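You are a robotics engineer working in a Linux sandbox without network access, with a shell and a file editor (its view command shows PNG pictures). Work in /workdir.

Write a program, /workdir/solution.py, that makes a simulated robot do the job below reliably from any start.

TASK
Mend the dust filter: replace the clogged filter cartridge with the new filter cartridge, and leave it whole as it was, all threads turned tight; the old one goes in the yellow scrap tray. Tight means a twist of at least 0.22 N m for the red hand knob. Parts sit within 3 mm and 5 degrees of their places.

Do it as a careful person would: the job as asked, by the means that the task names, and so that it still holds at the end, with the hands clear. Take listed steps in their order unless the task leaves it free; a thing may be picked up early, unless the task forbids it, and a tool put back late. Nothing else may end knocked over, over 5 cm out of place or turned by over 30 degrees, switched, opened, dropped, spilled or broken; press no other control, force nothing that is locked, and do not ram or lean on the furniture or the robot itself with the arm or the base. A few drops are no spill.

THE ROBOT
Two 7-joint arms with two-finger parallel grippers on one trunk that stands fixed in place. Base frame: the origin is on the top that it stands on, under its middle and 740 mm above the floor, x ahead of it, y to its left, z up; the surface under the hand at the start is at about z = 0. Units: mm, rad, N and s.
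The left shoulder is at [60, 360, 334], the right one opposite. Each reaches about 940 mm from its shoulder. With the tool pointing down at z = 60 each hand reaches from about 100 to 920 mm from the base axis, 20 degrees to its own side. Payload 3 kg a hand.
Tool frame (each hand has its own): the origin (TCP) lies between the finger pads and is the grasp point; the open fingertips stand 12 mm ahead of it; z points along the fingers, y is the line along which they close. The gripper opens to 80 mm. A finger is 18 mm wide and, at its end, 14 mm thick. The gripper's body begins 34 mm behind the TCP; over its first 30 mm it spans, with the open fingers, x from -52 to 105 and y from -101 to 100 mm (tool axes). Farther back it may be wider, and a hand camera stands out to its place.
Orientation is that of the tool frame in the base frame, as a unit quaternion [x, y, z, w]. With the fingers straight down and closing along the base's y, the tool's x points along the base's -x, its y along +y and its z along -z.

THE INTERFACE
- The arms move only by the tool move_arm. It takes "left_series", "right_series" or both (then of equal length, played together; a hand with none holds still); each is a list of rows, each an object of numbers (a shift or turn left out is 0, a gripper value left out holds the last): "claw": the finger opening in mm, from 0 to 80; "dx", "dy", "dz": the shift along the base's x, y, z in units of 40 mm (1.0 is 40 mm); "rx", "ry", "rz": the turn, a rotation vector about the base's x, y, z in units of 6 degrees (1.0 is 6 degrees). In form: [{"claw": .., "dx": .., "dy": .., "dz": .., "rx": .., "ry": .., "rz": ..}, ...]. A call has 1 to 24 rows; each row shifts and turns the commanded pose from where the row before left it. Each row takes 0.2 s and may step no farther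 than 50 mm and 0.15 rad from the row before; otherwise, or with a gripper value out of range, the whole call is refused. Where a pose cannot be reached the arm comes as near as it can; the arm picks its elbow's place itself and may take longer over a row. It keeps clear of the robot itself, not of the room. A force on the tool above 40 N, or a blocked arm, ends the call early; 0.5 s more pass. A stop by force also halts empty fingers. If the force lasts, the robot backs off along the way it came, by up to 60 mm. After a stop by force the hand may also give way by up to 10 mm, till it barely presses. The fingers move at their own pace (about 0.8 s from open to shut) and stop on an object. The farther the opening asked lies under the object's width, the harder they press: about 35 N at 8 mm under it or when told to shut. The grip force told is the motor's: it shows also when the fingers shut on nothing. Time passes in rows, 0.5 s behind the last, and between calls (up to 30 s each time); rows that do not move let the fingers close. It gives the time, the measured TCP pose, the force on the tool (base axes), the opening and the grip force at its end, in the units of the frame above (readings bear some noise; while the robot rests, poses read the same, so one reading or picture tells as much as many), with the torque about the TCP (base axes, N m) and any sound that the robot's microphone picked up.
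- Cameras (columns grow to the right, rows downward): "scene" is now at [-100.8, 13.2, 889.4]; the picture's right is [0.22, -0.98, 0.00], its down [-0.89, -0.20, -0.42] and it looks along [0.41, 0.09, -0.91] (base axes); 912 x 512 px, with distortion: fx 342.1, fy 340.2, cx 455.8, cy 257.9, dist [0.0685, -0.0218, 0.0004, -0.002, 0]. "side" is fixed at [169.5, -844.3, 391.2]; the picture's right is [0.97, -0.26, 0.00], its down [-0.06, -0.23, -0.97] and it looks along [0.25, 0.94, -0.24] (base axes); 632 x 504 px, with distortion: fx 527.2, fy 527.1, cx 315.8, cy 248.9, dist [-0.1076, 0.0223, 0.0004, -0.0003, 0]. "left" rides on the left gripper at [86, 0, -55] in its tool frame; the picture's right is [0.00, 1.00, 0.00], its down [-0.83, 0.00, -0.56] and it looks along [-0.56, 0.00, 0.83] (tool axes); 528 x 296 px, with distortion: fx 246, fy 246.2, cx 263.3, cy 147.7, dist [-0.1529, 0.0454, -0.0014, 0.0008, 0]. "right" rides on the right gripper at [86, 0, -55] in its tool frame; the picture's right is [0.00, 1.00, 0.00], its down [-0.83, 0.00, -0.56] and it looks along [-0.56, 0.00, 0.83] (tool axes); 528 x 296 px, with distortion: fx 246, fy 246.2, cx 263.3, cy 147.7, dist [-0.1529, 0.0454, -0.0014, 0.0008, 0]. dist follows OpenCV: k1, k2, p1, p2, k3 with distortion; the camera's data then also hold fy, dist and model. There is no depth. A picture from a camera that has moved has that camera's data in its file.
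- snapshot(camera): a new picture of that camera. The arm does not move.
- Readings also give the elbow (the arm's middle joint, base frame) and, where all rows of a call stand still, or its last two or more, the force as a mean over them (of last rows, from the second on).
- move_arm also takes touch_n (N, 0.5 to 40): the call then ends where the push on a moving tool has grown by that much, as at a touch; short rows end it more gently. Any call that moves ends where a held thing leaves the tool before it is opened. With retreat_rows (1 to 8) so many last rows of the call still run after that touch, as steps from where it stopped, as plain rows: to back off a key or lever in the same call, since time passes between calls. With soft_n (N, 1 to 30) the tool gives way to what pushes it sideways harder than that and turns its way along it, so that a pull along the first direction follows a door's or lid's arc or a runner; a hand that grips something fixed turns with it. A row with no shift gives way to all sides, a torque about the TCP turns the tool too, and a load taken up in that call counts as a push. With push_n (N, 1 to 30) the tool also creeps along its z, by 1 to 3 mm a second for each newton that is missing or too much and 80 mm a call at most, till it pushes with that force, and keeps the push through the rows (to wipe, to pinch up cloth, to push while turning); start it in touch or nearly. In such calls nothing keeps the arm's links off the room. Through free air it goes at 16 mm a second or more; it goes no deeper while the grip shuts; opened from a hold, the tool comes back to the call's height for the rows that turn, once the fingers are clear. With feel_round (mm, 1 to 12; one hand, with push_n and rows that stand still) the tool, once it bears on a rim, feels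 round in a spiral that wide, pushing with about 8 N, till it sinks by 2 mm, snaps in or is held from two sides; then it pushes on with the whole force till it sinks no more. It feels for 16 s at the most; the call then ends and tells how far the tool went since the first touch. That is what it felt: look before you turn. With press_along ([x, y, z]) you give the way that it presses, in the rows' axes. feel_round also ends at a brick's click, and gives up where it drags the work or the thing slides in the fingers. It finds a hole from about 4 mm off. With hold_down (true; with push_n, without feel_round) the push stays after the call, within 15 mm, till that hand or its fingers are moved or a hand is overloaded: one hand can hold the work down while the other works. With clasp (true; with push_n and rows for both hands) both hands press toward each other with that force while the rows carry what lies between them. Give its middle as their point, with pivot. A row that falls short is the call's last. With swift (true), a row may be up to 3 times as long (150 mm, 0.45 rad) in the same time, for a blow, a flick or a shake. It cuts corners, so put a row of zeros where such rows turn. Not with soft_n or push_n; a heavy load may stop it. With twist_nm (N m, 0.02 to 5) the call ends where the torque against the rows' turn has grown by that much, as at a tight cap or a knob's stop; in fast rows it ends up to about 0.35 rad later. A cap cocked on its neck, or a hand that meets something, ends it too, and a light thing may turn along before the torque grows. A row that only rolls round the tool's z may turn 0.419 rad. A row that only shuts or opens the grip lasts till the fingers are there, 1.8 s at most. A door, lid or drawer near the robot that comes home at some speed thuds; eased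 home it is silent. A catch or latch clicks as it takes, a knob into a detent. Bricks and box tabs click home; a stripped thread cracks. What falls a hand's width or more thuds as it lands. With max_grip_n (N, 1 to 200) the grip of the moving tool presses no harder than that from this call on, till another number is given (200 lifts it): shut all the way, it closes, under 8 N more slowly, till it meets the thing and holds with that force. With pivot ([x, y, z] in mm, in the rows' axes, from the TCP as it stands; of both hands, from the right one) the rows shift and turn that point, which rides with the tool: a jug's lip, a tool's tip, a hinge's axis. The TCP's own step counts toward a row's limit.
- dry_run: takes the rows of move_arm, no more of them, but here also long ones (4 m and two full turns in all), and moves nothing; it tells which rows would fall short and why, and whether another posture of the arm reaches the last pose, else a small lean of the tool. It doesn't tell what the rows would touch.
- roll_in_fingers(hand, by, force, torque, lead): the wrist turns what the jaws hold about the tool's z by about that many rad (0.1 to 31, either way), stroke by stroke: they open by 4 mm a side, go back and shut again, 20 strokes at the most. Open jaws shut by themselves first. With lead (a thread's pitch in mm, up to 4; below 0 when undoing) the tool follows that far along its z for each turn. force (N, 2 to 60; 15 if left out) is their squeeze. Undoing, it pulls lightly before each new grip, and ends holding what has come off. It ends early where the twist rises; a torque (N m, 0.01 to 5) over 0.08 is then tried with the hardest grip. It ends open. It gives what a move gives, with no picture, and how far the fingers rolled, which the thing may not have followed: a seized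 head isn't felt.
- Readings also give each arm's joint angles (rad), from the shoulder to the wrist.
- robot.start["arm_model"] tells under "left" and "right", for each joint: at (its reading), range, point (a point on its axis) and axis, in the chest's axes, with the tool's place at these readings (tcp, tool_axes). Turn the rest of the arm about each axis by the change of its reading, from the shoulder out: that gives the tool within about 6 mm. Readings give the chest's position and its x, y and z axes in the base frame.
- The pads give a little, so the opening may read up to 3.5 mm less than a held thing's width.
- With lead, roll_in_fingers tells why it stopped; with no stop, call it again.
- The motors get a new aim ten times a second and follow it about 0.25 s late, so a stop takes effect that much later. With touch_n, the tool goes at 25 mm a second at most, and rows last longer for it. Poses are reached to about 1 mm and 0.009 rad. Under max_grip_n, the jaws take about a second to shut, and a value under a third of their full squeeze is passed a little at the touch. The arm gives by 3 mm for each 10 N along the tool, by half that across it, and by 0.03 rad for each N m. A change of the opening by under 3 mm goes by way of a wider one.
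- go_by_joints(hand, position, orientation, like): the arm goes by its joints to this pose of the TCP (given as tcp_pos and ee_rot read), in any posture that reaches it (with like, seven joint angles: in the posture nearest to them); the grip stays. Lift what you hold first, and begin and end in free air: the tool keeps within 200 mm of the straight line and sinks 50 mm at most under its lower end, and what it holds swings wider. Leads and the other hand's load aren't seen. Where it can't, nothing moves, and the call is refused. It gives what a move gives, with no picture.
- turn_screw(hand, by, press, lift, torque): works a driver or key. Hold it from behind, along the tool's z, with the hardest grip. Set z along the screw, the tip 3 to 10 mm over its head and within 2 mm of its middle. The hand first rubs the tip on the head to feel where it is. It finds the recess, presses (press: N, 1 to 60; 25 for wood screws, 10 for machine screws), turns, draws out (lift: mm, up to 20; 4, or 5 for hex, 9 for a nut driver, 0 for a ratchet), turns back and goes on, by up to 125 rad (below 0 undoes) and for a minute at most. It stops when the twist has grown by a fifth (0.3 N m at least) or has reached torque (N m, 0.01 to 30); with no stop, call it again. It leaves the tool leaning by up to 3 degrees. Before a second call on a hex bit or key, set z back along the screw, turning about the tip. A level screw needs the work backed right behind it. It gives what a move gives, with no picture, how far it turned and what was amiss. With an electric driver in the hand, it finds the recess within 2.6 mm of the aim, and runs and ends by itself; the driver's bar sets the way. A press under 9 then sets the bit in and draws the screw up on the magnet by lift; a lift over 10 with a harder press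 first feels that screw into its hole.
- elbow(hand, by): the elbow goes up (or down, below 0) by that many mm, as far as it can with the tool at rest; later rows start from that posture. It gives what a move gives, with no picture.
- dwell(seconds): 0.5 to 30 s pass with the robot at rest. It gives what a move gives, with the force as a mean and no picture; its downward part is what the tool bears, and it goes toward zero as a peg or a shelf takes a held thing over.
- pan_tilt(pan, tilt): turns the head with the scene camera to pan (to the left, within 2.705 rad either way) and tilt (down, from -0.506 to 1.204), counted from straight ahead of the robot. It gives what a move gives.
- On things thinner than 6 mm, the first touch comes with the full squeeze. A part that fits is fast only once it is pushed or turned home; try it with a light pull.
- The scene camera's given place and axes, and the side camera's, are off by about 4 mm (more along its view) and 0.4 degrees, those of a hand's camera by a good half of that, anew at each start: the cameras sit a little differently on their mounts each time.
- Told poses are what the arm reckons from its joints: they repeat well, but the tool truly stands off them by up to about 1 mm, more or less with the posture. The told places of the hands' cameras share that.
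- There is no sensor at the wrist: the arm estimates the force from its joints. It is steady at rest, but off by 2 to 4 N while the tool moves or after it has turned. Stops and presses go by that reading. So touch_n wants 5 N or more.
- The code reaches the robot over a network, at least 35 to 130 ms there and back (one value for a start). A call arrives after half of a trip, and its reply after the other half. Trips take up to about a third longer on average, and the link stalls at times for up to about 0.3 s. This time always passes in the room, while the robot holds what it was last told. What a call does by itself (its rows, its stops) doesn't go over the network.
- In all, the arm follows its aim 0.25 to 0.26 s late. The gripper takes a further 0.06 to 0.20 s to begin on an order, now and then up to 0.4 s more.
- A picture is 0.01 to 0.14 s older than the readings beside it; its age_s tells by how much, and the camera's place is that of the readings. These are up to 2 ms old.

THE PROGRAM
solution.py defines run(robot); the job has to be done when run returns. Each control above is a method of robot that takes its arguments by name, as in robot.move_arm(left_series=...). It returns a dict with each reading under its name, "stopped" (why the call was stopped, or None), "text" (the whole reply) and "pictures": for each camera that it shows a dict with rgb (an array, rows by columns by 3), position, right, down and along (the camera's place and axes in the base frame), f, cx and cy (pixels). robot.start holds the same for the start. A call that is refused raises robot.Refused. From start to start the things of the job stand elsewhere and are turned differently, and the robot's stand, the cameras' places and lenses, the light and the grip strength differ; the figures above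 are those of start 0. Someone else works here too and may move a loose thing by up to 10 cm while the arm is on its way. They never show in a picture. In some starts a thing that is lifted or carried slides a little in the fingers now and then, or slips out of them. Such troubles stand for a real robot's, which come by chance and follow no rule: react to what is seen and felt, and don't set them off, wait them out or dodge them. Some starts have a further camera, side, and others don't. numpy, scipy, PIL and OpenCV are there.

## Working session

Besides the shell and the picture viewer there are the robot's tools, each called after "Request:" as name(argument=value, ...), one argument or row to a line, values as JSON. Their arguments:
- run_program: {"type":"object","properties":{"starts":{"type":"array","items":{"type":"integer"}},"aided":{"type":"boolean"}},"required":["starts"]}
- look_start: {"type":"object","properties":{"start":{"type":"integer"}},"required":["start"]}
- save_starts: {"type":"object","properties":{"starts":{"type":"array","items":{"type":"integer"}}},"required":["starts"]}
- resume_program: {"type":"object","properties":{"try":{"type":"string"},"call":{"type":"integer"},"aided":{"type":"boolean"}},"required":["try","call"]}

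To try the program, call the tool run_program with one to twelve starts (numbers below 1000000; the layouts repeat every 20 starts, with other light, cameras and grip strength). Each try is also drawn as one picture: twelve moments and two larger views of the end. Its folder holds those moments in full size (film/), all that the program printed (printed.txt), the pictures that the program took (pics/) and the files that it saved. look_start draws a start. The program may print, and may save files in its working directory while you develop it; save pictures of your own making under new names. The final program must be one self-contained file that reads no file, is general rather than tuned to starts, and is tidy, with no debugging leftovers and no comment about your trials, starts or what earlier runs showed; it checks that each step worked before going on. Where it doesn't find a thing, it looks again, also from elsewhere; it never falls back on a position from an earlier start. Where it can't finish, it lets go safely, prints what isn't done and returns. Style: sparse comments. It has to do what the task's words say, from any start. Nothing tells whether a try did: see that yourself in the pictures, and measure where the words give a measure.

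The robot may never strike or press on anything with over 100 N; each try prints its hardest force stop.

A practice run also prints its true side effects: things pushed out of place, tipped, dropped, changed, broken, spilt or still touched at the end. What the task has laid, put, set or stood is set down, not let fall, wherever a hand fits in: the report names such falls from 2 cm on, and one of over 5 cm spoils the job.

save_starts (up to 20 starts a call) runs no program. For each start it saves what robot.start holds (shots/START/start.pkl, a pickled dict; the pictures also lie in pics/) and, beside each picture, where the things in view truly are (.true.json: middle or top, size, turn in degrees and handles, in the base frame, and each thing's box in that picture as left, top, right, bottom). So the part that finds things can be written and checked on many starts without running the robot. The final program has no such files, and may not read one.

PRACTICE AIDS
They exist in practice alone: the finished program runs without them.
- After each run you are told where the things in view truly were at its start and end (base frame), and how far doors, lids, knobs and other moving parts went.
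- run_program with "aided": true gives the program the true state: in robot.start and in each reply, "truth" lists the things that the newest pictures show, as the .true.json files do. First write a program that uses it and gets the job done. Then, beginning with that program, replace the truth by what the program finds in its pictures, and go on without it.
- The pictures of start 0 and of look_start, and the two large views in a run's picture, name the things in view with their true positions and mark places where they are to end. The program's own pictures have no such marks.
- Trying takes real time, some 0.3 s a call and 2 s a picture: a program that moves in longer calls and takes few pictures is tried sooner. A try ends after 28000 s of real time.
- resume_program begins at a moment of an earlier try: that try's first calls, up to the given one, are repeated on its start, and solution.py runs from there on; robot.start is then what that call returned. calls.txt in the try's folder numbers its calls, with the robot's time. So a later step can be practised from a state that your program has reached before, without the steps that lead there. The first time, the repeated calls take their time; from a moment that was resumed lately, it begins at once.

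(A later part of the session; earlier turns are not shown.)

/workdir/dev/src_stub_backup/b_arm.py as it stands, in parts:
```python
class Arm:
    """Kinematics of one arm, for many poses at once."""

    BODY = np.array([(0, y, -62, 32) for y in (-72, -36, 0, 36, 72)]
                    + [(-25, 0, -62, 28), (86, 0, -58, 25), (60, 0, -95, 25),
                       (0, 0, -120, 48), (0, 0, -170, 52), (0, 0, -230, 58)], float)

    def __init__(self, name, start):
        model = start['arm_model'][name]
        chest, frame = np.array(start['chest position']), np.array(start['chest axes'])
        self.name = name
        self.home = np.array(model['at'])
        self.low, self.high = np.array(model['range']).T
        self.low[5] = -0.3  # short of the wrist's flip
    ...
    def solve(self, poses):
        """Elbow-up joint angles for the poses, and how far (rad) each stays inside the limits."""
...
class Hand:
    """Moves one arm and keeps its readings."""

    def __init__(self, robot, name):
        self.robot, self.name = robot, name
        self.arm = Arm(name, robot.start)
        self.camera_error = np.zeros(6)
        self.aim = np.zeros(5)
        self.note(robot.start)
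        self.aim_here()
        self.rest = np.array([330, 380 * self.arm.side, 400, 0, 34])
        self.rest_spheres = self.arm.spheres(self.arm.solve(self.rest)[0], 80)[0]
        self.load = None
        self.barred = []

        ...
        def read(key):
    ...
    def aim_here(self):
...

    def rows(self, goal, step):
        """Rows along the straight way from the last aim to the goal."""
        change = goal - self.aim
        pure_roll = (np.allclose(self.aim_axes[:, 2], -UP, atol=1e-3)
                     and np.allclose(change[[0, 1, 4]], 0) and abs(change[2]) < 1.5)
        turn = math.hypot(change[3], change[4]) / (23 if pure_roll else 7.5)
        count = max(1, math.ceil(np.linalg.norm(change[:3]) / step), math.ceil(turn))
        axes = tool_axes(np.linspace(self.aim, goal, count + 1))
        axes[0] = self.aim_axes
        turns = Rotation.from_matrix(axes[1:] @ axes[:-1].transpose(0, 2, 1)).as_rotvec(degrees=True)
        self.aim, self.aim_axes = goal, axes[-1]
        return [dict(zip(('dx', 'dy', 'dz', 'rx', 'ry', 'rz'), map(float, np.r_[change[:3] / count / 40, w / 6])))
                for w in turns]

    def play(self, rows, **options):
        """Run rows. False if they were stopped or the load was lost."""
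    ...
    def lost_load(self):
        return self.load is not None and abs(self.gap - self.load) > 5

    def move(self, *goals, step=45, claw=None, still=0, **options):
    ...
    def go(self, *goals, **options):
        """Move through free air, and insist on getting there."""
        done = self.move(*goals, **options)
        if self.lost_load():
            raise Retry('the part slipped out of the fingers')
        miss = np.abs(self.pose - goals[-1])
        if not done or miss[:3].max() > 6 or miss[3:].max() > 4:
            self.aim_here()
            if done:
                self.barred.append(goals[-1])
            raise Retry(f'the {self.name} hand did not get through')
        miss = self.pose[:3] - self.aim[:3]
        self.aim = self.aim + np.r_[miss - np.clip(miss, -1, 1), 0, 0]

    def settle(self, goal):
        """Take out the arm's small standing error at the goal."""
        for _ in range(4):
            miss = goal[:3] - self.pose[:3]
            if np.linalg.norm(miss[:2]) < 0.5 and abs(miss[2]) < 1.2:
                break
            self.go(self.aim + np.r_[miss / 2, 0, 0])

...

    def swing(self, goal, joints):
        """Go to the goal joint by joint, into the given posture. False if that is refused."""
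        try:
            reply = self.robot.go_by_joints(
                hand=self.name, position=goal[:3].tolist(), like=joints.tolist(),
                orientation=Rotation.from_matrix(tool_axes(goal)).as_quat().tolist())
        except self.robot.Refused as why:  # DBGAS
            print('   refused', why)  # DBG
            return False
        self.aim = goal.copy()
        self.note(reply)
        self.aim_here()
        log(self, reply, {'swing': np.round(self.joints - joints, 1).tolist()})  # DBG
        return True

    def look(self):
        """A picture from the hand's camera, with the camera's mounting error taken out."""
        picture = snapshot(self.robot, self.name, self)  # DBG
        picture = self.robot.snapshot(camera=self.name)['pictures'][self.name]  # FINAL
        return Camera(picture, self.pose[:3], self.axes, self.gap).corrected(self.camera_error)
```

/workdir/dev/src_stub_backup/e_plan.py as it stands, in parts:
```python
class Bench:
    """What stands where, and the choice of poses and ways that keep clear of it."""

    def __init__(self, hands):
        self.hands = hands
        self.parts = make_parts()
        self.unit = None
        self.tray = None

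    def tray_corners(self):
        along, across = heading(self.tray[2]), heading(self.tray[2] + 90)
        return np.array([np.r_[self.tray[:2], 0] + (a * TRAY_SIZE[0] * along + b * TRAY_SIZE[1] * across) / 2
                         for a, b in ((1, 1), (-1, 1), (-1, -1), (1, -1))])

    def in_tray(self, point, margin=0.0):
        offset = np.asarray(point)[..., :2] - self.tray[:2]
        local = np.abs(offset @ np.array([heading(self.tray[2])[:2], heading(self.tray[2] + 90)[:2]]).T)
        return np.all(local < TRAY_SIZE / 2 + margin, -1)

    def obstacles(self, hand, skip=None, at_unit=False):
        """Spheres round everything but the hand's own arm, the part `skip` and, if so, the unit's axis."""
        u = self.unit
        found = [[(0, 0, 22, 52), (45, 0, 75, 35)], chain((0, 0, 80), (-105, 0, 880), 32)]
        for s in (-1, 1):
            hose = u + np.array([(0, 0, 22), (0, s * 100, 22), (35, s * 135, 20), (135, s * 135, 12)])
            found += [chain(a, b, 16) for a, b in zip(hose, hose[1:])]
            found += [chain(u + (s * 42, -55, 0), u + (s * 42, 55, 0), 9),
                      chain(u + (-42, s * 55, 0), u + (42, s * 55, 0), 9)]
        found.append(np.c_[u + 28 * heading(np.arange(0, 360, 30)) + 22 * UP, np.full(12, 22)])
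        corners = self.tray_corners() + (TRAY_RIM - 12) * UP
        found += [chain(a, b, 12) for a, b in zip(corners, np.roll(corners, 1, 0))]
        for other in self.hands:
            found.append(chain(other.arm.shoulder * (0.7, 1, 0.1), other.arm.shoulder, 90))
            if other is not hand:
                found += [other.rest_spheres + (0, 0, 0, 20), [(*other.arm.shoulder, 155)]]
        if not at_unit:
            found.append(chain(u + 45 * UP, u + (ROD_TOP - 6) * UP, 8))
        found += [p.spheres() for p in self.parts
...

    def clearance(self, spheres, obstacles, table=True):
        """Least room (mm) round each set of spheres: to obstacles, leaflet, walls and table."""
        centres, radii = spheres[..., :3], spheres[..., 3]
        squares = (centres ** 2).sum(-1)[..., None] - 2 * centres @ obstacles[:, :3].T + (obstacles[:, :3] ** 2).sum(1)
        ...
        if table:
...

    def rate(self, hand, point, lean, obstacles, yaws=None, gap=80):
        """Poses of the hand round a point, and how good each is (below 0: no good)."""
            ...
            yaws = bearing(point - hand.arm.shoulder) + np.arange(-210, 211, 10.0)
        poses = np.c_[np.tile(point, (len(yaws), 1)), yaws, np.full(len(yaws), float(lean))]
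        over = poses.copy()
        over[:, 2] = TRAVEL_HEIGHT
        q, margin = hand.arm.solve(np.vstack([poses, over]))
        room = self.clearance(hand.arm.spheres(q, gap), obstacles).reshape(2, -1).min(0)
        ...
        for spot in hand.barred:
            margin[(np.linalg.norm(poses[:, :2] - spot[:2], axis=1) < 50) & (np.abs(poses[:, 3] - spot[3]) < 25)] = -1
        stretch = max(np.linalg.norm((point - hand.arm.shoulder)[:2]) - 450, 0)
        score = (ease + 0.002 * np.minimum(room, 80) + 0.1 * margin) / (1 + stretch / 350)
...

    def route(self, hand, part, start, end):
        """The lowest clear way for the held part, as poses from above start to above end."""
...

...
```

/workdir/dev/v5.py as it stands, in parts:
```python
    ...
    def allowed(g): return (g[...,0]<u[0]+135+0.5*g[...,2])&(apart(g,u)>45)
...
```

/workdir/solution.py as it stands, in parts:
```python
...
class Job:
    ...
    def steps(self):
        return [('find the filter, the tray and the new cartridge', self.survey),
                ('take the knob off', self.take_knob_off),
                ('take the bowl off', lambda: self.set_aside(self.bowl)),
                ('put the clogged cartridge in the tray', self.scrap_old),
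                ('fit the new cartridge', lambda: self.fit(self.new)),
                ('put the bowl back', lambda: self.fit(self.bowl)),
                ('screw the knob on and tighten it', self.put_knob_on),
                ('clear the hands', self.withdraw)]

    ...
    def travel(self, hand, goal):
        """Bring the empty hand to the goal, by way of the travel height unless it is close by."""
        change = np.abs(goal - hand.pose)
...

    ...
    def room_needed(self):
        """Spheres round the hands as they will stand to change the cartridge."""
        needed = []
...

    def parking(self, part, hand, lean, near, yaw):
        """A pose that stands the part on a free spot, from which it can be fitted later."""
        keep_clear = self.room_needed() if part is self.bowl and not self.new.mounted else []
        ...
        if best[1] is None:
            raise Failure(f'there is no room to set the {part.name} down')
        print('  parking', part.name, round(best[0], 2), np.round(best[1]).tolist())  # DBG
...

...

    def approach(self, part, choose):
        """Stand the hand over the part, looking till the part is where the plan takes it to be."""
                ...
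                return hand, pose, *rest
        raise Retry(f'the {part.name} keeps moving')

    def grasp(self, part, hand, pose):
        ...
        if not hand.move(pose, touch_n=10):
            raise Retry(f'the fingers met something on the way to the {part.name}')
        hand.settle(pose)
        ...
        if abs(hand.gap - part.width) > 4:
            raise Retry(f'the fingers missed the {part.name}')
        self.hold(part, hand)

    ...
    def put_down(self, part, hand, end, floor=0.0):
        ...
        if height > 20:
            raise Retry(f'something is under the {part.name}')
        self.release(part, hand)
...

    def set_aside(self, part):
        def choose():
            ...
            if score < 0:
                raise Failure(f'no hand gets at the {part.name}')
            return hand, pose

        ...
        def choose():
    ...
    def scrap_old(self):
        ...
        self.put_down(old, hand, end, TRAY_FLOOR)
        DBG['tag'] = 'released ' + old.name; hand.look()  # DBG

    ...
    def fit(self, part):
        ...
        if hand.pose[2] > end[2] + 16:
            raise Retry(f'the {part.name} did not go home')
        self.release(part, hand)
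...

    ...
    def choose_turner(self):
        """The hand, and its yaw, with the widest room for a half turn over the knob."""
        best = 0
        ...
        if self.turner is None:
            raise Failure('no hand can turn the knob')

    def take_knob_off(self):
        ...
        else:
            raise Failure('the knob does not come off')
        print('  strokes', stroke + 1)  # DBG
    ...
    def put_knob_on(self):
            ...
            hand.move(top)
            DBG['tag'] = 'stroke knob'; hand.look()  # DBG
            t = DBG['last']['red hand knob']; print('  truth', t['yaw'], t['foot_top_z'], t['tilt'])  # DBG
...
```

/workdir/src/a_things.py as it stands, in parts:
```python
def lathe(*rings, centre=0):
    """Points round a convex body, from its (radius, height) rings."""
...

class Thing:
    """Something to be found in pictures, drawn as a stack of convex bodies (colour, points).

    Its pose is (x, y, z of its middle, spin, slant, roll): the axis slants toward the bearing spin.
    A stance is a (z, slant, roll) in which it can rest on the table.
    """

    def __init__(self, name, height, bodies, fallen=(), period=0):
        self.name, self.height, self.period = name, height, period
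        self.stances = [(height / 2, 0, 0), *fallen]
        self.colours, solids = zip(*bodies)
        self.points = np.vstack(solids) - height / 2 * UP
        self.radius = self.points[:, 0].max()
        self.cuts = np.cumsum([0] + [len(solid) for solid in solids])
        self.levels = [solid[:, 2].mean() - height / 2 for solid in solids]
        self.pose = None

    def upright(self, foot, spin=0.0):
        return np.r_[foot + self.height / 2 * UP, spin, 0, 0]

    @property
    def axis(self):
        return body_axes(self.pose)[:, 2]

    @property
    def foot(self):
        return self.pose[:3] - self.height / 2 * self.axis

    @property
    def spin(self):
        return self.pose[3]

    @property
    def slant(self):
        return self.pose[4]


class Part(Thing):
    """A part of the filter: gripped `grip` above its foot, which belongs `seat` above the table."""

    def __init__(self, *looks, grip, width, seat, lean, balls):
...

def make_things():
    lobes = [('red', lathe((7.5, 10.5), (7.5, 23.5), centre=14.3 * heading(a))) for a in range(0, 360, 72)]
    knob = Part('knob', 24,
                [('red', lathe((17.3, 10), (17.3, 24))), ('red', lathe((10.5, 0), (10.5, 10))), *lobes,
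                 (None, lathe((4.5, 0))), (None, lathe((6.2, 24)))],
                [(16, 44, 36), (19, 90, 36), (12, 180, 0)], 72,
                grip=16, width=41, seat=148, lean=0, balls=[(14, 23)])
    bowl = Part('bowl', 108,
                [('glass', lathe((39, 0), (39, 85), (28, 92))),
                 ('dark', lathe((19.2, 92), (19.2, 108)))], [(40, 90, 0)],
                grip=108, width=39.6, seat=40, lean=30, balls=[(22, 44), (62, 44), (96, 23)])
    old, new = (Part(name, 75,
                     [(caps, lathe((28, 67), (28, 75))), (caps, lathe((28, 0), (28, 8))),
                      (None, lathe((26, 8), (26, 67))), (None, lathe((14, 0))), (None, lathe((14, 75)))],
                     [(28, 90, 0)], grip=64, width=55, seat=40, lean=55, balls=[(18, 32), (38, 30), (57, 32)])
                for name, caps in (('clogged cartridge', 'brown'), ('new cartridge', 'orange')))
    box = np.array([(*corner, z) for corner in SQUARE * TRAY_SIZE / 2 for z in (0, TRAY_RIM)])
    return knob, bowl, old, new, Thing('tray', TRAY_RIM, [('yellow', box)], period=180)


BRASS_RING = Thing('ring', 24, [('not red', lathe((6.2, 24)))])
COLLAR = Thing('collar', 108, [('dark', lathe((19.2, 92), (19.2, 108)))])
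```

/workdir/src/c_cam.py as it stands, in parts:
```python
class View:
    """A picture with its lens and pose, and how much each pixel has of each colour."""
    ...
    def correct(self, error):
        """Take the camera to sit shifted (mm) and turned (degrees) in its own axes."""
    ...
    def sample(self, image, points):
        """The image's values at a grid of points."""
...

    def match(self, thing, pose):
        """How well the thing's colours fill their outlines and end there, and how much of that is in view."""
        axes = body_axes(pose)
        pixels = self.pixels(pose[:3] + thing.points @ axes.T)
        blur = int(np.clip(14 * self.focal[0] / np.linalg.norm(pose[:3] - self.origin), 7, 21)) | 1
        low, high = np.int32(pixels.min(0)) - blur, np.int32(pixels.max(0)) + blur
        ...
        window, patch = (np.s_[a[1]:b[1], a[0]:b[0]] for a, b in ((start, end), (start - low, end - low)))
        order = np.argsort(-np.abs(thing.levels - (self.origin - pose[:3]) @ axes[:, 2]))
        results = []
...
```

```bash
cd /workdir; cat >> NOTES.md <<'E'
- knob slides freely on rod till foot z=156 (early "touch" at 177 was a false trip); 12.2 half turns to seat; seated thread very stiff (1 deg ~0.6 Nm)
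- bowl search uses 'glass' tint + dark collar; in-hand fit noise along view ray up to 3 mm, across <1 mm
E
cat > src/a_base.py <<'E'
"""Change the cartridge of the dust filter.

Lengths are in mm and angles in degrees. A tool pose is (x, y, z, yaw, lean): the fingers close
along a level line, and the hand leans from upright toward the bearing yaw, camera uppermost.
"""
import math
import pickle, traceback  # DBG
from collections import namedtuple

import cv2
import numpy as np
from scipy.optimize import least_squares, minimize
from scipy.spatial.transform import Rotation

UP = np.array([0.0, 0.0, 1.0])
SQUARE = np.array([(1, 1), (-1, 1), (-1, -1), (1, -1)])
TRAVEL_HEIGHT = 300.0
ROD_TOP, THREAD_TOP, PITCH = 165.0, 156.0, 1.25
TRAY_SIZE, TRAY_FLOOR, TRAY_RIM = np.array([150.0, 140.0]), 4.0, 35.0
TIGHT = 0.22  # N m

Place = namedtuple('Place', 'centre axes')


class Failure(Exception):
    """The job can't go on."""


class Retry(Exception):
    """A step went wrong in a way that a fresh look may mend."""


def unit_vector(v):
    v = np.asarray(v, float)
    return v / np.linalg.norm(v, axis=-1, keepdims=True)


def heading(angle):
    a = np.radians(angle)
    return np.stack([np.cos(a), np.sin(a), np.zeros_like(a)], -1)


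def bearing(v):
    return np.degrees(np.arctan2(v[..., 1], v[..., 0]))


def slant_of(axis):
    return math.degrees(math.acos(np.clip(axis[2], -1, 1)))


def wrap(angle, period=360.0):
    return (angle + period / 2) % period - period / 2


def ramp(value, zero, one):
    return np.clip((value - zero) / (one - zero), 0, 1)


def apart(a, b):
    """The distance between points as seen from above."""
    return np.linalg.norm(np.asarray(a)[..., :2] - np.asarray(b)[..., :2], axis=-1)


def turned(spin, slant=0.0, roll=0.0):
    """The axes of a body that is rolled about its own axis and slants toward the bearing spin."""
    return Rotation.from_euler('ZYZ', [spin, slant, roll], degrees=True).as_matrix()


def tool_axes(pose):
    pose = np.asarray(pose, float)
    out, lean = heading(pose[..., 3]), np.radians(pose[..., 4:5])
    return np.stack([np.sin(lean) * UP - np.cos(lean) * out, heading(pose[..., 3] + 90),
                     -np.sin(lean) * out - np.cos(lean) * UP], -1)


def raised(pose, by):
    return np.asarray(pose, float) + [0, 0, by, 0, 0]


def at_height(pose, z):
    return raised(pose, z - pose[2])


def chain(a, b, radius):
    count = max(2, math.ceil(np.linalg.norm(np.subtract(a, b)) / radius) + 1)
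    return np.c_[np.linspace(a, b, count), np.full(count, float(radius))]


E
python3 - <<'E'
s=open('src/a_things.py').read()
a=s.index('class Thing:'); b=s.index('def make_things')
s=s[:a]+'''class Thing:
    """Something to be found in pictures, drawn as a stack of convex bodies (colour, points).

    A stance is a (height of the centre, slant, roll) in which it can rest on the table.
    """

    def __init__(self, name, height, bodies, fallen=(), period=0):
        self.name, self.height = name, height
        self.stances = [(height / 2, 0, 0), *fallen]
        self.spins = np.arange(0, period or 1, 15)
        self.colours, solids = zip(*bodies)
        self.points = np.vstack(solids) - height / 2 * UP
        self.radius = self.points[:, 0].max()
        self.cuts = np.cumsum([0] + [len(solid) for solid in solids])
        self.levels = np.array([solid[:, 2].mean() - height / 2 for solid in solids])
        self.place = None

    def upright(self, foot, spin=0.0):
        return Place(foot + self.height / 2 * UP, turned(spin))

    def along(self, distance):
        """The point on its axis at that distance from its foot."""
        return self.place.centre + np.multiply.outer(distance - self.height / 2, self.place.axes[:, 2])

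    @property
    def spin(self):
        return bearing(self.place.axes[:, 0])

    @property
    def fallen(self):
        return slant_of(self.place.axes[:, 2]) > 9


class Part(Thing):
    """A part of the filter: gripped `grip` above its foot, which belongs `seat` above the table.

    The hand takes it at the lean `lean`, and can stand it on the table at any lean within `leans`.
    """

    def __init__(self, *looks, grip, width, seat, lean, leans, balls, mark=None):
        super().__init__(*looks)
        self.grip, self.width, self.seat, self.lean, self.leans = grip, width, seat, lean, leans
        self.opening = min(80, width + 22)
        self.balls, self.mark = np.array(balls, float), mark
        self.mounted = False

    def spheres(self, foot=None):
        levels, radii = self.balls.T
        return np.c_[self.along(levels) if foot is None else foot + np.outer(levels, UP), radii]


'''+'''def make_things():
    lobes = [('red', lathe((7.5, 10.5), (7.5, 23.5), centre=14.3 * heading(a))) for a in range(0, 360, 72)]
    knob = Part('knob', 24,
                [('red', lathe((17.3, 10), (17.3, 24))), ('red', lathe((10.5, 0), (10.5, 10))), *lobes,
                 (None, lathe((4.5, 0))), (None, lathe((6.2, 24)))],
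                [(16, 44, 36), (19, 90, 36), (12, 180, 0)], 72,
                grip=16, width=41, seat=148, lean=0, leans=(-22, 45), balls=[(14, 23)],
                mark=Thing('brass ring', 24, [('not red', lathe((6.2, 24)))]))
    collar = ('dark', lathe((19.2, 92), (19.2, 108)))
    bowl = Part('bowl', 108, [('glass', lathe((39, 0), (39, 85), (28, 92))), collar], [(40, 90, 0)],
                grip=108, width=39.6, seat=40, lean=30, leans=(-35, 60),
                balls=[(22, 44), (62, 45), (96, 23)], mark=Thing('collar', 108, [collar]))
    old, new = (Part(name, 75,
                     [(caps, lathe((28, 67), (28, 75))), (caps, lathe((28, 0), (28, 8))),
                      (None, lathe((26, 8), (26, 67))), (None, lathe((14, 0))), (None, lathe((14, 75)))],
                     [(28, 90, 0)], grip=64, width=55, seat=40, lean=55, leans=(-35, 70),
                     balls=[(18, 32), (38, 30), (57, 32)])
                for name, caps in (('clogged cartridge', 'brown'), ('new cartridge', 'orange')))
    box = np.array([(*corner, z) for corner in SQUARE * TRAY_SIZE / 2 for z in (0, TRAY_RIM)])
    return knob, bowl, old, new, Thing('tray', TRAY_RIM, [('yellow', box)], period=180)


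'''
open('src/a_things.py','w').write(s)

s=open('src/c_cam.py').read()
s=s.replace("def match(self, thing, pose):","def match(self, thing, place):")
s=s.replace("""        axes = body_axes(pose)
        pixels = self.pixels(pose[:3] + thing.points @ axes.T)
""","""        centre, axes = place
        pixels = self.pixels(centre + thing.points @ axes.T)
""").replace("pose[:3] - self.origin","centre - self.origin").replace("self.origin - pose[:3]","self.origin - centre")
open('src/c_cam.py','w').write(s)

s=open('src/b_arm.py').read()
s=s.replace("""                       (0, 0, -120, 48), (0, 0, -170, 52), (0, 0, -230, 58)], float)""","""                       (-45, 0, -41, 7), (98, 0, -41, 7),
                       (0, 0, -120, 48), (0, 0, -170, 52), (0, 0, -230, 58)], float)""")
s=s.replace("        self.load = None\n        self.barred","        self.load = self.cargo = None\n        self.barred")
s=s.replace("""        return self.load is not None and abs(self.gap - self.load) > 5
""","""        return self.load is not None and self.gap < 10
""")
s=s.replace("""            raise Retry('the part slipped out of the fingers')
""","""            raise Retry(f'the {self.load.name} slipped out of the fingers')
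""")
a=s.index("    def look(self):")
s=s[:a]+'''    def look(self):
        picture = snapshot(self.robot, self.name, self)  # DBG
        return View(picture, self)  # DBG
        return View(self.robot.snapshot(camera=self.name)['pictures'][self.name], self)  # FINAL

    def to_tool(self, place):
        return Place((place.centre - self.pose[:3]) @ self.axes, self.axes.T @ place.axes)

    def from_tool(self, place):
        return Place(self.pose[:3] + self.axes @ place.centre, self.axes @ place.axes)


'''
s=s.replace("self.load = self.cargo = None","self.load = self.held_at = None")
open('src/b_arm.py','w').write(s)
E
cat > src/d_vision.py <<'E'
SHIFT, SPIN, HEIGHT, TILT = (0, 1), (5,), (2,), (3, 4)


def likeness(thing, place, views):
    """How well the views, by how much they show of it, bear out the thing at this place (0 to 1)."""
    contrast, share = np.array([view.match(thing, place) for view in views]).T
    return contrast @ share / max(share.sum(), 0.5)


def refine(thing, place, views, free, reach=5.0):
    """The place nearby that fits best, moving only in the `free` ways, and its likeness."""
    steps = np.eye(6)[list(free)] * reach * (1, 1, 1, 3, 3, 3)

    def moved(x):
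        change = x @ steps
        return Place(place.centre + change[:3], Rotation.from_rotvec(change[3:], degrees=True).as_matrix() @ place.axes)

    x = np.zeros(len(free))
    for size in (1.0, 0.25):
        simplex = x + size * np.vstack([np.zeros(len(x)), np.eye(len(x))])
        best = minimize(lambda x: -likeness(thing, moved(x), views), x, method='Nelder-Mead',
                        options=dict(initial_simplex=simplex, xatol=0.02, fatol=1e-3, maxfev=40 * len(x)))
        x = best.x
    return moved(x), -best.fun


def best_of(fits):
    return max(fits, key=lambda fit: fit[1], default=(None, 0.0))


def best_fit(thing, seeds, views, free=SHIFT + SPIN):
    seeds = sorted(seeds, key=lambda place: -likeness(thing, place, views))
    return best_of(refine(thing, seed, views, free) for seed in seeds[:3])


def spread(points, distance):
    around = np.vstack([np.zeros(3), distance * heading(np.arange(0, 360, 60))])
    return (np.reshape(points, (-1, 1, 3)) + around).reshape(-1, 3)


def seeds_near(thing, place):
    return [Place(centre, turned(spin) @ place.axes) for centre in spread(place.centre, 8) for spin in thing.spins]


def seeds_by_colour(thing, views, stance, allowed):
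    """Places in this stance round the allowed spots where the views show most of the thing's colour."""
    (z, slant, roll), lift = stance, thing.levels[0]
    x, y = np.meshgrid(np.arange(-200, 720, 5.0), np.arange(-620, 621, 5.0))
    grid = np.dstack([x, y, np.full_like(x, z + lift * math.cos(math.radians(slant)))])
    colour = sum(view.sample(view.shades[thing.colours[0]] * view.open, grid) for view in views)
    colour /= np.maximum(sum(view.sample(view.open, grid) for view in views), 1)
    fine, coarse = (cv2.GaussianBlur(colour, None, size * thing.radius / 5) for size in (0.6, 1.4))
    blob = fine - coarse
    found = (blob == cv2.dilate(blob, np.ones((7, 7)))) & (blob > 0.02) & allowed(grid)
    spots = spread(grid[found][np.argsort(-blob[found])[:3]], 0.35 * thing.radius)
    turns = [turned(spin, slant, roll) for spin in (range(0, 360, 30) if slant % 180 else thing.spins)]
    return [Place(spot - lift * axes[:, 2], axes) for spot in spots for axes in turns]


def pinpoint(part, place, view):
    """The place of an upright part, made exact by its sharpest feature."""
    if part.mark is None or slant_of(place.axes[:, 2]) > 9:
        return place
    exact, fit = refine(part.mark, place, [view], SHIFT, 1.0)
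    return exact if fit > 0.25 and apart(exact.centre, place.centre) < 4 else place


def calibrate(top, sightings):
    """The knob's top and each hand's camera error, from the pixels where the hands saw that top."""
    def misses(x):
        found = [x[:3] / (10, 10, 0.6)]
        for error, seen in zip(x[3:].reshape(-1, 6), sightings):
            found.append(error / (2, 2, 2, 0.25, 0.25, 0.25))
            for view, pixel in seen:
                view.correct(error)
                found.append((view.pixels(top + x[:3]) - pixel) / 0.5)
        return np.concatenate(found)

    x = least_squares(misses, np.zeros(3 + 6 * len(sightings)), loss='soft_l1', f_scale=3).x
    return top + x[:3], x[3:].reshape(-1, 6)


E
python3 - <<'E'
s=open('/workdir/src/e_plan.py').read()
a=s.index("    def __init__"); b=s.index("    def clearance")
s=s[:a]+'''    def __init__(self, hands):
        self.hands = hands
        *self.parts, self.tray = make_things()
        self.unit = None

    def in_tray(self, points, margin=0.0):
        centre, axes = self.tray.place
        return np.all(np.abs((points - centre) @ axes)[..., :2] < TRAY_SIZE / 2 + margin, -1)

    def obstacles(self, hand, skip=None, at_unit=False):
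        """Spheres round everything but the hand's own arm, the part `skip` and, if so, the unit's axis."""
        u = self.unit
        found = [[(0, 0, 22, 52), (45, 0, 75, 35)], chain((0, 0, 80), (-105, 0, 880), 32)]
        for s in (-1, 1):
            hose = u + np.array([(0, 0, 22), (0, s * 100, 22), (35, s * 135, 20), (135, s * 135, 12)])
            found += [chain(a, b, 16) for a, b in zip(hose, hose[1:])]
            found += [chain(u + (s * 42, -55, 0), u + (s * 42, 55, 0), 9),
                      chain(u + (-42, s * 55, 0), u + (42, s * 55, 0), 9)]
        found.append(np.c_[u + 28 * heading(np.arange(0, 360, 30)) + 22 * UP, np.full(12, 22)])
        if self.tray.place is not None:
            centre, axes = self.tray.place
            corners = centre + np.c_[SQUARE * TRAY_SIZE / 2, np.full(4, 6)] @ axes.T
            found += [chain(a, b, 12) for a, b in zip(corners, np.roll(corners, 1, 0))]
        for other in self.hands:
            found.append(chain(other.arm.shoulder * (0.7, 1, 0.1), other.arm.shoulder, 90))
            if other is not hand:
                found += [other.rest_spheres + (0, 0, 0, 20), [(*other.arm.shoulder, 155)]]
        if not at_unit:
            found.append(chain(u + 45 * UP, u + (ROD_TOP - 6) * UP, 8))
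        found += [p.spheres() for p in self.parts
                  if p is not skip and p.place is not None and not (at_unit and p.mounted)]
        return np.vstack(found)

'''+s[b:]
s=s.replace("poses = np.c_[np.tile(point, (len(yaws), 1)), yaws, np.full(len(yaws), float(lean))]",
 "poses = np.array([(*point, yaw, tilt) for tilt in np.atleast_1d(lean) for yaw in yaws], float)")
s=s.replace("        over[:, 2] = TRAVEL_HEIGHT\n","        over[:, 2] = max(point[2], TRAVEL_HEIGHT)\n")
s=s.replace("(np.linalg.norm(poses[:, :2] - spot[:2], axis=1) < 50)","(apart(poses, spot) < 50)")
s=s.replace("max(np.linalg.norm((point - hand.arm.shoulder)[:2]) - 450, 0)","max(apart(point, hand.arm.shoulder) - 450, 0)")
a=s.index("    def route"); 
s=s[:a]+'''    def lookouts(self, hand, point):
        """Up to three poses at the point, turned well apart, to look at what is below."""
        best, obstacles = [], self.obstacles(hand)
        for lean in (0, 25, 50):
            poses, score = self.rate(hand, point, lean, obstacles)
            good = poses[score > 0.3]
            if len(good) > 1.3 * len(best):
                best = good
        return [best[i] for i in np.unique(np.clip(len(best) // 2 + np.array([-8, 0, 8]), 0, len(best) - 1))
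                if len(best)]

    def route(self, hand, start, end):
        """The lowest clear way for the hand's load, as poses from above start to above end."""
        part, shoulder = hand.load, hand.arm.shoulder
        at_unit = part.mounted or min(apart(p, self.unit) for p in (start, end)) < 12
        obstacles = self.obstacles(hand, part, at_unit)
        count = 2 + int(max(apart(start, end) / 28, np.linalg.norm((end - start)[3:]) / 7))
        way = np.linspace(start, end, count)
        reach = np.linspace(apart(start, shoulder), apart(end, shoulder), count)
        swing = np.linspace(*(bearing(p[:3] - shoulder) for p in (start, end)), count)
        way[:, :2] = (shoulder + reach[:, None] * heading(swing))[:, :2]
        levels, radii = part.balls.T
        held = hand.held_at.centre + np.outer(levels - part.height / 2, hand.held_at.axes[:, 2])
        lowest = max(start[2] + 15, end[2] + 20, ROD_TOP + 22 + part.grip if at_unit else 0)
        best = None
        for height in np.arange(min(lowest, TRAVEL_HEIGHT + 20), TRAVEL_HEIGHT + 40, 15):
            way[:, 2] = height
            load = np.dstack([way[:, None, :3] + held @ tool_axes(way).transpose(0, 2, 1), np.tile(radii, (count, 1))])
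            room = np.minimum(self.clearance(hand.arm.spheres(hand.arm.solve(way)[0], part.width), obstacles),
                              self.clearance(load, obstacles, table=False)).min()
            if room > 18:
                return way
            if best is None or room > best[0]:
                best = room, way.copy()
        if best[0] < -5:
            hand.barred.append(end)
            raise Retry(f'there is no clear way for the {part.name}')
        return best[1]

    def free_spots(self, part, hand, near, keep_clear=()):
        """Places on the table where the part could stand, the best first."""
        x, y = np.meshgrid(np.arange(-260, 130, 20.0), np.arange(-380, 381, 20.0))
        spots = self.unit + np.c_[x.ravel(), y.ravel(), np.zeros(x.size)]
        reach = apart(spots, hand.arm.shoulder)
        least = max(340 - 200 * math.sin(math.radians(part.lean)), 210)
        spots = spots[(reach > least) & (reach < 640) & (spots[:, 0] > 40) & ~self.in_tray(spots)]
        obstacles = np.vstack([self.obstacles(hand, part), *keep_clear])
        room = self.clearance(np.array([part.spheres(spot) for spot in spots]), obstacles, table=False)
        cost = apart(spots, near) - 5 * np.minimum(room, 60)
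        return [spots[i] for i in np.argsort(cost) if room[i] > 10]


'''
open('/workdir/src/e_plan.py','w').write(s)
E
cat > src/f_job.py <<'E'
class Job:
    OUTLOOKS = ((330, 200, 34), (330, 380, 34), (400, 280, 10), (260, 170, 45))  # x, y, lean

    def __init__(self, robot):
        self.robot = robot
        self.hands = (Hand(robot, 'right'), Hand(robot, 'left'))
        self.bench = Bench(self.hands)
        self.knob, self.bowl, self.old, self.new = self.bench.parts
        self.turner, self.stroke_yaw = None, 0.0
        self.in_doubt = []

    def steps(self):
        return [('find the filter', self.find_filter),
                ('find the tray and the new cartridge', self.find_the_rest),
                ('take the knob off', self.take_knob_off),
                ('take the bowl off', self.take_bowl_off),
                ('put the clogged cartridge in the tray', self.scrap_old),
                ('fit the new cartridge', lambda: self.fit(self.new)),
                ('put the bowl back', lambda: self.fit(self.bowl)),
                ('screw the knob on and tighten it', self.put_knob_on),
                ('clear the hands', lambda: self.take_turn(None))]

    # Trying again

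    def persist(self, step, tries=10):
        for attempt in range(tries):
            try:
                if attempt:
                    self.back_off()
                    while self.in_doubt:
                        self.search(self.in_doubt[-1])
                        self.in_doubt.pop()
                step()
                self.in_doubt = []
                return
            except (Retry, self.robot.Refused) as trouble:
                print(f'Trying again: {trouble}.')
                note('RETRY', trouble, self.hands[0].time, self.hands[1].time)  # DBG
        raise Failure('it went wrong too often')

    def back_off(self):
        """Stand what is still held on the table, let go and raise the hands."""
        for hand in self.hands:
            hand.aim_here()
            if hand.load:
                hand.play([{}] * 3)
            if hand.load and not hand.lost_load():
                self.put_down(hand, self.parking(hand.load, hand, hand.pose[4], hand.pose, hand.pose[3]))
            if hand.pose[2] < TRAVEL_HEIGHT - 5 or hand.gap < 75:
                hand.grip(min(hand.gap + 22, 80), max_grip_n=200)
                hand.go(at_height(hand.aim, max(hand.aim[2], TRAVEL_HEIGHT)), step=20)

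    def give_up(self):
        for _ in range(3):
            try:
                self.back_off()
                self.take_turn(None)
                return
            except (Retry, Failure, self.robot.Refused):
                for hand in self.hands:
                    hand.aim_here()
                    if hand.load and not hand.lost_load():
                        hand.move(at_height(hand.aim, 15), touch_n=7)
                        hand.grip(80)

    # Moving about

    def travel(self, hand, goal):
        """Bring the empty hand to the goal, by way of the travel height unless it is close by."""
        bench, change = self.bench, np.abs(goal - hand.pose)

        def clear(joints):
            return bench.clearance(hand.arm.spheres(joints, 80), bench.obstacles(hand)).min() > 8

        level = max(goal[2], hand.aim[2])
        close = change[:2].max() < 45 and change[3] < 100 and change[4] < 2
        if bench.unit is None or close and clear(hand.arm.solve(
                np.linspace(at_height(hand.aim, level), at_height(goal, level), 8))[0]):
            if level > hand.aim[2]:
                hand.go(at_height(hand.aim, level))
        else:
            if hand.pose[2] < TRAVEL_HEIGHT - 5:
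                hand.go(at_height(hand.aim, TRAVEL_HEIGHT))
            over = at_height(goal, max(goal[2], TRAVEL_HEIGHT))
            for stop in (hand.rest - (0, 120 * hand.arm.side, 0, 0, 0), over):
                joints = hand.arm.solve([stop, over])[0]
                if stop is over or not clear(np.linspace(hand.joints, joints[1], 20)):
                    if stop is not over: note('   via hub')  # DBG
                    if not (clear(np.linspace(hand.joints, joints[0], 20)) and hand.swing(stop, joints[0])):
                        note('   no swing')  # DBG
                        hand.go(stop, step=25)
        hand.go(at_height(goal, hand.aim[2]), goal, step=35, claw=80)

    def take_turn(self, hand):
        for other in self.hands:
            if other is not hand and np.abs(other.pose - other.rest).max() > 15:
                self.travel(other, other.rest)

    # Looking

    def look_round(self, x, y, lean):
        views = []
        for hand in sorted(self.hands, key=lambda hand: hand.pose[1] * hand.arm.side):
            self.travel(hand, np.array([x, y * hand.arm.side, 400, 0, lean]))
            DBG['tag'] = 'survey'  # DBG
            views.append(hand.look())
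        return views

    def sight(self, thing, views, allowed):
        """The likeliest of the thing's allowed places, on the table or on the rod."""
        unit = self.bench.unit
        twin = {self.old: self.new, self.new: self.old}.get(thing)

        def on_table(points):
            x, _, z = np.moveaxis(points - unit, -1, 0)
            fine = allowed(points) & (apart(points, unit) > 45) & (x < 150 + 0.72 * z)
            if twin and twin.place is not None:
                fine &= apart(points, twin.place.centre) > 45
            return fine

        groups = [seeds_by_colour(thing, views, stance, on_table) for stance in thing.stances]
        if isinstance(thing, Part) and allowed(unit) and not (twin and twin.mounted):
            groups.append([thing.upright(unit + (thing.seat + lift) * UP, spin)
                           for lift in (0, 8, 16) for spin in thing.spins])
        return best_of(best_fit(thing, seeds, views) for seeds in groups)

    def search(self, thing):
        """Look over the table for the thing, and have a close look at whatever is like it."""
        wrong = []
        for outlook in self.OUTLOOKS:
            views = self.look_round(*outlook)
            for _ in range(3):
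                place, fit = self.sight(thing, views, lambda p: np.all([apart(p, w) > 30 for w in wrong], 0))
                note('  sighted', thing.name, describe(thing, place, fit))  # DBG
                if fit < 0.12:
                    break
                thing.place = place
                if fit > 0.3 if thing is self.bench.tray else self.inspect(thing):
                    return
                wrong.append(place.centre)
        raise Failure(f'the {thing.name} is not to be seen')

    def inspect(self, part):
        """Look at the part from several sides to learn how it lies. False if it isn't there."""
        rough = part.place
        choices = [(hand, poses) for rise in (70, 140) for hand in self.hands
                   for poses in [self.bench.lookouts(hand, rough.centre + (part.height / 2 + rise) * UP)] if poses]
        if not choices:
            return False
        hand, poses = max(choices, key=lambda choice: min(np.ptp(choice[1], axis=0)[3], 120))
        self.take_turn(hand)
        views = []
        for pose in poses:
            self.travel(hand, pose)
            DBG['tag'] = 'inspect ' + part.name  # DBG
            views.append(hand.look())
        place, fit = best_of([best_fit(part, seeds_near(part, rough), views),
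                              self.sight(part, views, lambda points: apart(points, rough.centre) < 80)])
        note('  stance', part.name, describe(part, place, fit))  # DBG
        askew, better = refine(part, place, views, SHIFT + HEIGHT + TILT + SPIN)
        note('  askew', part.name, describe(part, askew, better))  # DBG
        if better > fit + 0.06:
            place, fit = askew, better
        if part in (self.old, self.new) and place.axes[2, 2] < 0:
            place = Place(place.centre, place.axes * (1, -1, -1))
        part.place = place
        part.mounted = apart(place.centre, self.bench.unit) < 35 and place.centre[2] > 60
        return fit > 0.28

    def locate(self, part, view):
        """Bring the part's place up to date from a close view."""
        place, fit = best_fit(part, seeds_near(part, part.place), [view])
        note('  locate', part.name, describe(part, place, fit))  # DBG
        if fit < 0.25 or fit < 0.7 and self.sight(part, [view], lambda p: apart(p, place.centre) < 120)[1] > fit + 0.1:
            raise Retry(f'the {part.name} is not as it was left')
        part.place = pinpoint(part, place, view)
        note('  pinpoint', part.name, describe(part, part.place, fit))  # DBG

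    def find_filter(self):
        """Find the filter by its knob, and true up both hands' cameras on that."""
        knob, bench = self.knob, self.bench
        for outlook in self.OUTLOOKS:
            views = self.look_round(*outlook)
            stance = (knob.seat + knob.height / 2, 0, 0)
            place, fit = best_fit(knob, seeds_by_colour(knob, views, stance, lambda points: True), views)
            note('  knob', describe(knob, place, fit))  # DBG
            if fit > 0.2:
                break
        else:
            raise Failure('the filter is not to be seen')
        self.set_unit(place.centre)
        self.choose_turner()
        hands, sightings = sorted(self.hands, key=lambda hand: hand is self.turner), []
        for hand in hands:
            self.take_turn(hand)
            hand.camera_error = np.zeros(6)
            sightings.append([])
            for i, pose in enumerate(bench.lookouts(hand, bench.unit + 207 * UP)[::-1]):
                self.travel(hand, raised(pose, 0 if i else 35))
                DBG['tag'] = 'calib'  # DBG
                view = hand.look()
                seen, fit = best_fit(knob, seeds_near(knob, place), [view])
                note('  calib', describe(knob, seen, fit))  # DBG
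                if fit > 0.45:
                    sightings[-1].append((view, view.pixels(pinpoint(knob, seen, view).centre + knob.height / 2 * UP)))
        if len(sightings[-1]) < 3:
            raise Retry('the knob is not where it seemed to be')
        top, errors = calibrate(place.centre + knob.height / 2 * UP, sightings)
        for hand, error in zip(hands, errors):
            hand.camera_error = error
        self.set_unit(top)
        note('  unit', describe(self.bowl, self.bowl.place, 1), np.round(errors, 1).tolist(), self.turner.name, self.stroke_yaw)  # DBG
        self.first_views = views

    def set_unit(self, point):
        self.bench.unit = point * (1, 1, 0)
        for part in (self.knob, self.bowl, self.old):
            part.place, part.mounted = part.upright(self.bench.unit + part.seat * UP), True

    def find_the_rest(self):
        for thing in (self.bench.tray, self.new):
            thing.place, fit = self.sight(thing, self.first_views, lambda points: True)
            note('  first', thing.name, describe(thing, thing.place, fit))  # DBG
            if fit < 0.25 or thing.fallen:
                self.search(thing)

    # Choosing grasps

    def grasps(self, part, hand, lean):
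        obstacles = self.bench.obstacles(hand, part, part.mounted)
        point, yaws = part.along(part.grip), None
        if part is self.knob:
            radial = bearing(point - hand.arm.shoulder)
            yaws = radial + wrap(part.spin - radial, 36) + np.arange(-216, 217, 36.0)
        return self.bench.rate(hand, point, lean, obstacles, yaws, part.opening)

    def plan(self, part, foot, hands, end_yaw=None):
        """The best hand, grasp and end pose to stand the part with its foot there, or None."""
        best = (0, None)
        for hand in hands:
            obstacles = self.bench.obstacles(hand, part, apart(foot, self.bench.unit) < 12)
            starts, first = self.grasps(part, hand, part.lean)
            ends, second = self.bench.rate(hand, foot + part.grip * UP, part.lean, obstacles, end_yaw, part.opening)
            both = np.minimum.outer(first, second)
            score = 2 * both + np.add.outer(first, second) - np.abs(np.subtract.outer(starts[:, 3], ends[:, 3])) / 900
            score = np.where(both > 0, np.maximum(score, 0.01), -1)
            i, j = np.unravel_index(score.argmax(), score.shape)
            if score[i, j] > best[0]:
                best = score[i, j], (hand, starts[i], ends[j])
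        note('  plan', part.name, round(best[0], 2), best[1] and (best[1][0].name, np.round(best[1][1]).tolist(), np.round(best[1][2]).tolist()))  # DBG
        return best[1]

    def any_grasp(self, part):
        """The easiest hand and grasp for the upright part, and the lean to set it down with; or None."""
        best = (0, None)
        for hand in self.hands:
            poses, score = self.grasps(part, hand, [part.lean, 0, 30, min(55, part.leans[1] - 5)])
            score[poses[:, 4] == part.lean] *= 1.5
            score *= 1.5 if hand is self.turner else 1
            if score.max() > best[0]:
                best = score.max(), (hand, poses[score.argmax()], poses[score.argmax(), 4])
        return best[1]

    def righting_grasp(self, part):
        """The hand and grasp that turn the fallen part most nearly upright, and the lean that does it; or None."""
        best = (-np.inf, None)
        for way in (1, -1) if part in (self.old, self.new) else (1,):
            axis = way * part.place.axes[:, 2]
            slant, point = slant_of(axis), part.place.centre + (part.grip - part.height / 2) * axis
            point[2] = max(point[2], 17)
            low, high = part.leans[0], part.leans[1] + (17 if slant > 135 else 0)
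            for hand in self.hands:
                radial = bearing(point - hand.arm.shoulder)
                first, period = (part.spin, 36) if slant > 165 else (bearing(axis), 180)
                yaws = radial + wrap(first - radial, period) + np.arange(-180, 181, period)
                obstacles = self.bench.obstacles(hand, part, part.mounted)
                poses, scores = self.bench.rate(hand, point, np.arange(-40, 61, 5), obstacles, yaws, part.opening)
                for pose, score in zip(poses, scores):
                    toward = pose[4] > 10 if slant > 165 else heading(pose[3]) @ axis > 0
                    upright = pose[4] + (-slant if toward else slant)
                    lean = np.clip(upright, low, high)
                    worth = min(score, 0.8) - max(abs(upright - lean) - 8, 0) / 25 - abs(lean - 15) / 300
                    if score > 0 and worth > best[0] and (part is not self.bowl or abs(upright) < 70):
                        best = worth, (hand, pose, lean)
        note('  righting', part.name, round(best[0], 2), best[1] and (best[1][0].name, np.round(best[1][1]).tolist(), best[1][2]))  # DBG
        return best[1]

    def room_needed(self):
        """Spheres round the hands as they will stand to change the cartridge."""
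        needed, bench = [], self.bench
        place, self.bowl.place = self.bowl.place, None
        for part, foot in ((self.old, bench.tray.along(TRAY_FLOOR)), (self.new, bench.unit + self.new.seat * UP)):
            plan = self.plan(part, foot, self.hands)
            if plan:
                needed += list(plan[0].arm.spheres(plan[0].arm.solve(np.array(plan[1:]))[0], 80))
        self.bowl.place = place
        return needed

    def parking(self, part, hand, lean, near, yaw):
        """A pose that stands the part on a free spot, from which it can be fitted later."""
        keep_clear = self.room_needed() if part is self.bowl and not self.new.mounted else []
        taker = self.turner if part in (self.knob, self.bowl) else hand
        obstacles = self.bench.obstacles(hand, part)
        height = max(part.grip, hand.lowest(lean) + 2)
        best = (0, None)
        for rank, spot in enumerate(self.bench.free_spots(part, taker, near, keep_clear)[:40]):
            poses, score = self.bench.rate(hand, spot + height * UP, lean, obstacles, gap=part.opening)
            score = np.where(score > 0, score + 0.2 - np.abs(poses[:, 3] - yaw) / 2000, -1)
            if score.max() > best[0]:
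                best = score.max(), poses[score.argmax()]
            if best[0] > 1.0 - 0.015 * rank:
                break
        if best[1] is None:
            raise Failure(f'there is no room to set the {part.name} down')
        note('  parking', part.name, round(best[0], 2), np.round(best[1]).tolist())  # DBG
        return best[1]

    # Picking and placing

    def approach(self, part, choose):
        """Stand a hand over the part and look; returns the choice (hand, grasp, ...) for where it then is."""
        self.in_doubt = [part]
        for _ in range(4):
            choice = choose()
            if choice is None:
                raise Failure(f'no hand gets at the {part.name}')
            hand, pose, rest = choice
            self.take_turn(hand)
            lookout = raised(pose, 30 if part is self.knob else 50)
            lookout[:3] -= 25 * tool_axes(pose)[:, 2]
            self.travel(hand, lookout)
            before = part.place
            DBG['tag'] = 'approach ' + part.name  # DBG
            self.locate(part, hand.look())
            turn = bearing((part.place.axes @ before.axes.T)[:, 0])
            if apart(part.place.centre, before.centre) < 12 and not (part.fallen and abs(turn) > 15):
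                pose[:3] += part.place.centre - before.centre
                if part.fallen or part is self.knob:
                    pose[3] += wrap(turn, 36)
                return hand, pose, rest
        raise Retry(f'the {part.name} keeps moving')

    def grasp(self, part, hand, pose):
        hand.go(at_height(pose, hand.aim[2]), claw=part.opening)
        if not hand.feel(pose, 10):
            raise Retry(f'the fingers met something on the way to the {part.name}')
        hand.settle(pose)
        hand.grip(0, max_grip_n=200)
        if abs(hand.gap - part.width) > 5:
            raise Retry(f'the fingers missed the {part.name}')

    def carry(self, hand, end):
        """Lift the load and bring it over the end pose."""
        way = self.bench.route(hand, hand.aim, end)
        hand.go(way[0], step=18)
        hand.load.mounted = False
        inject(self, hand, way)  # DBG
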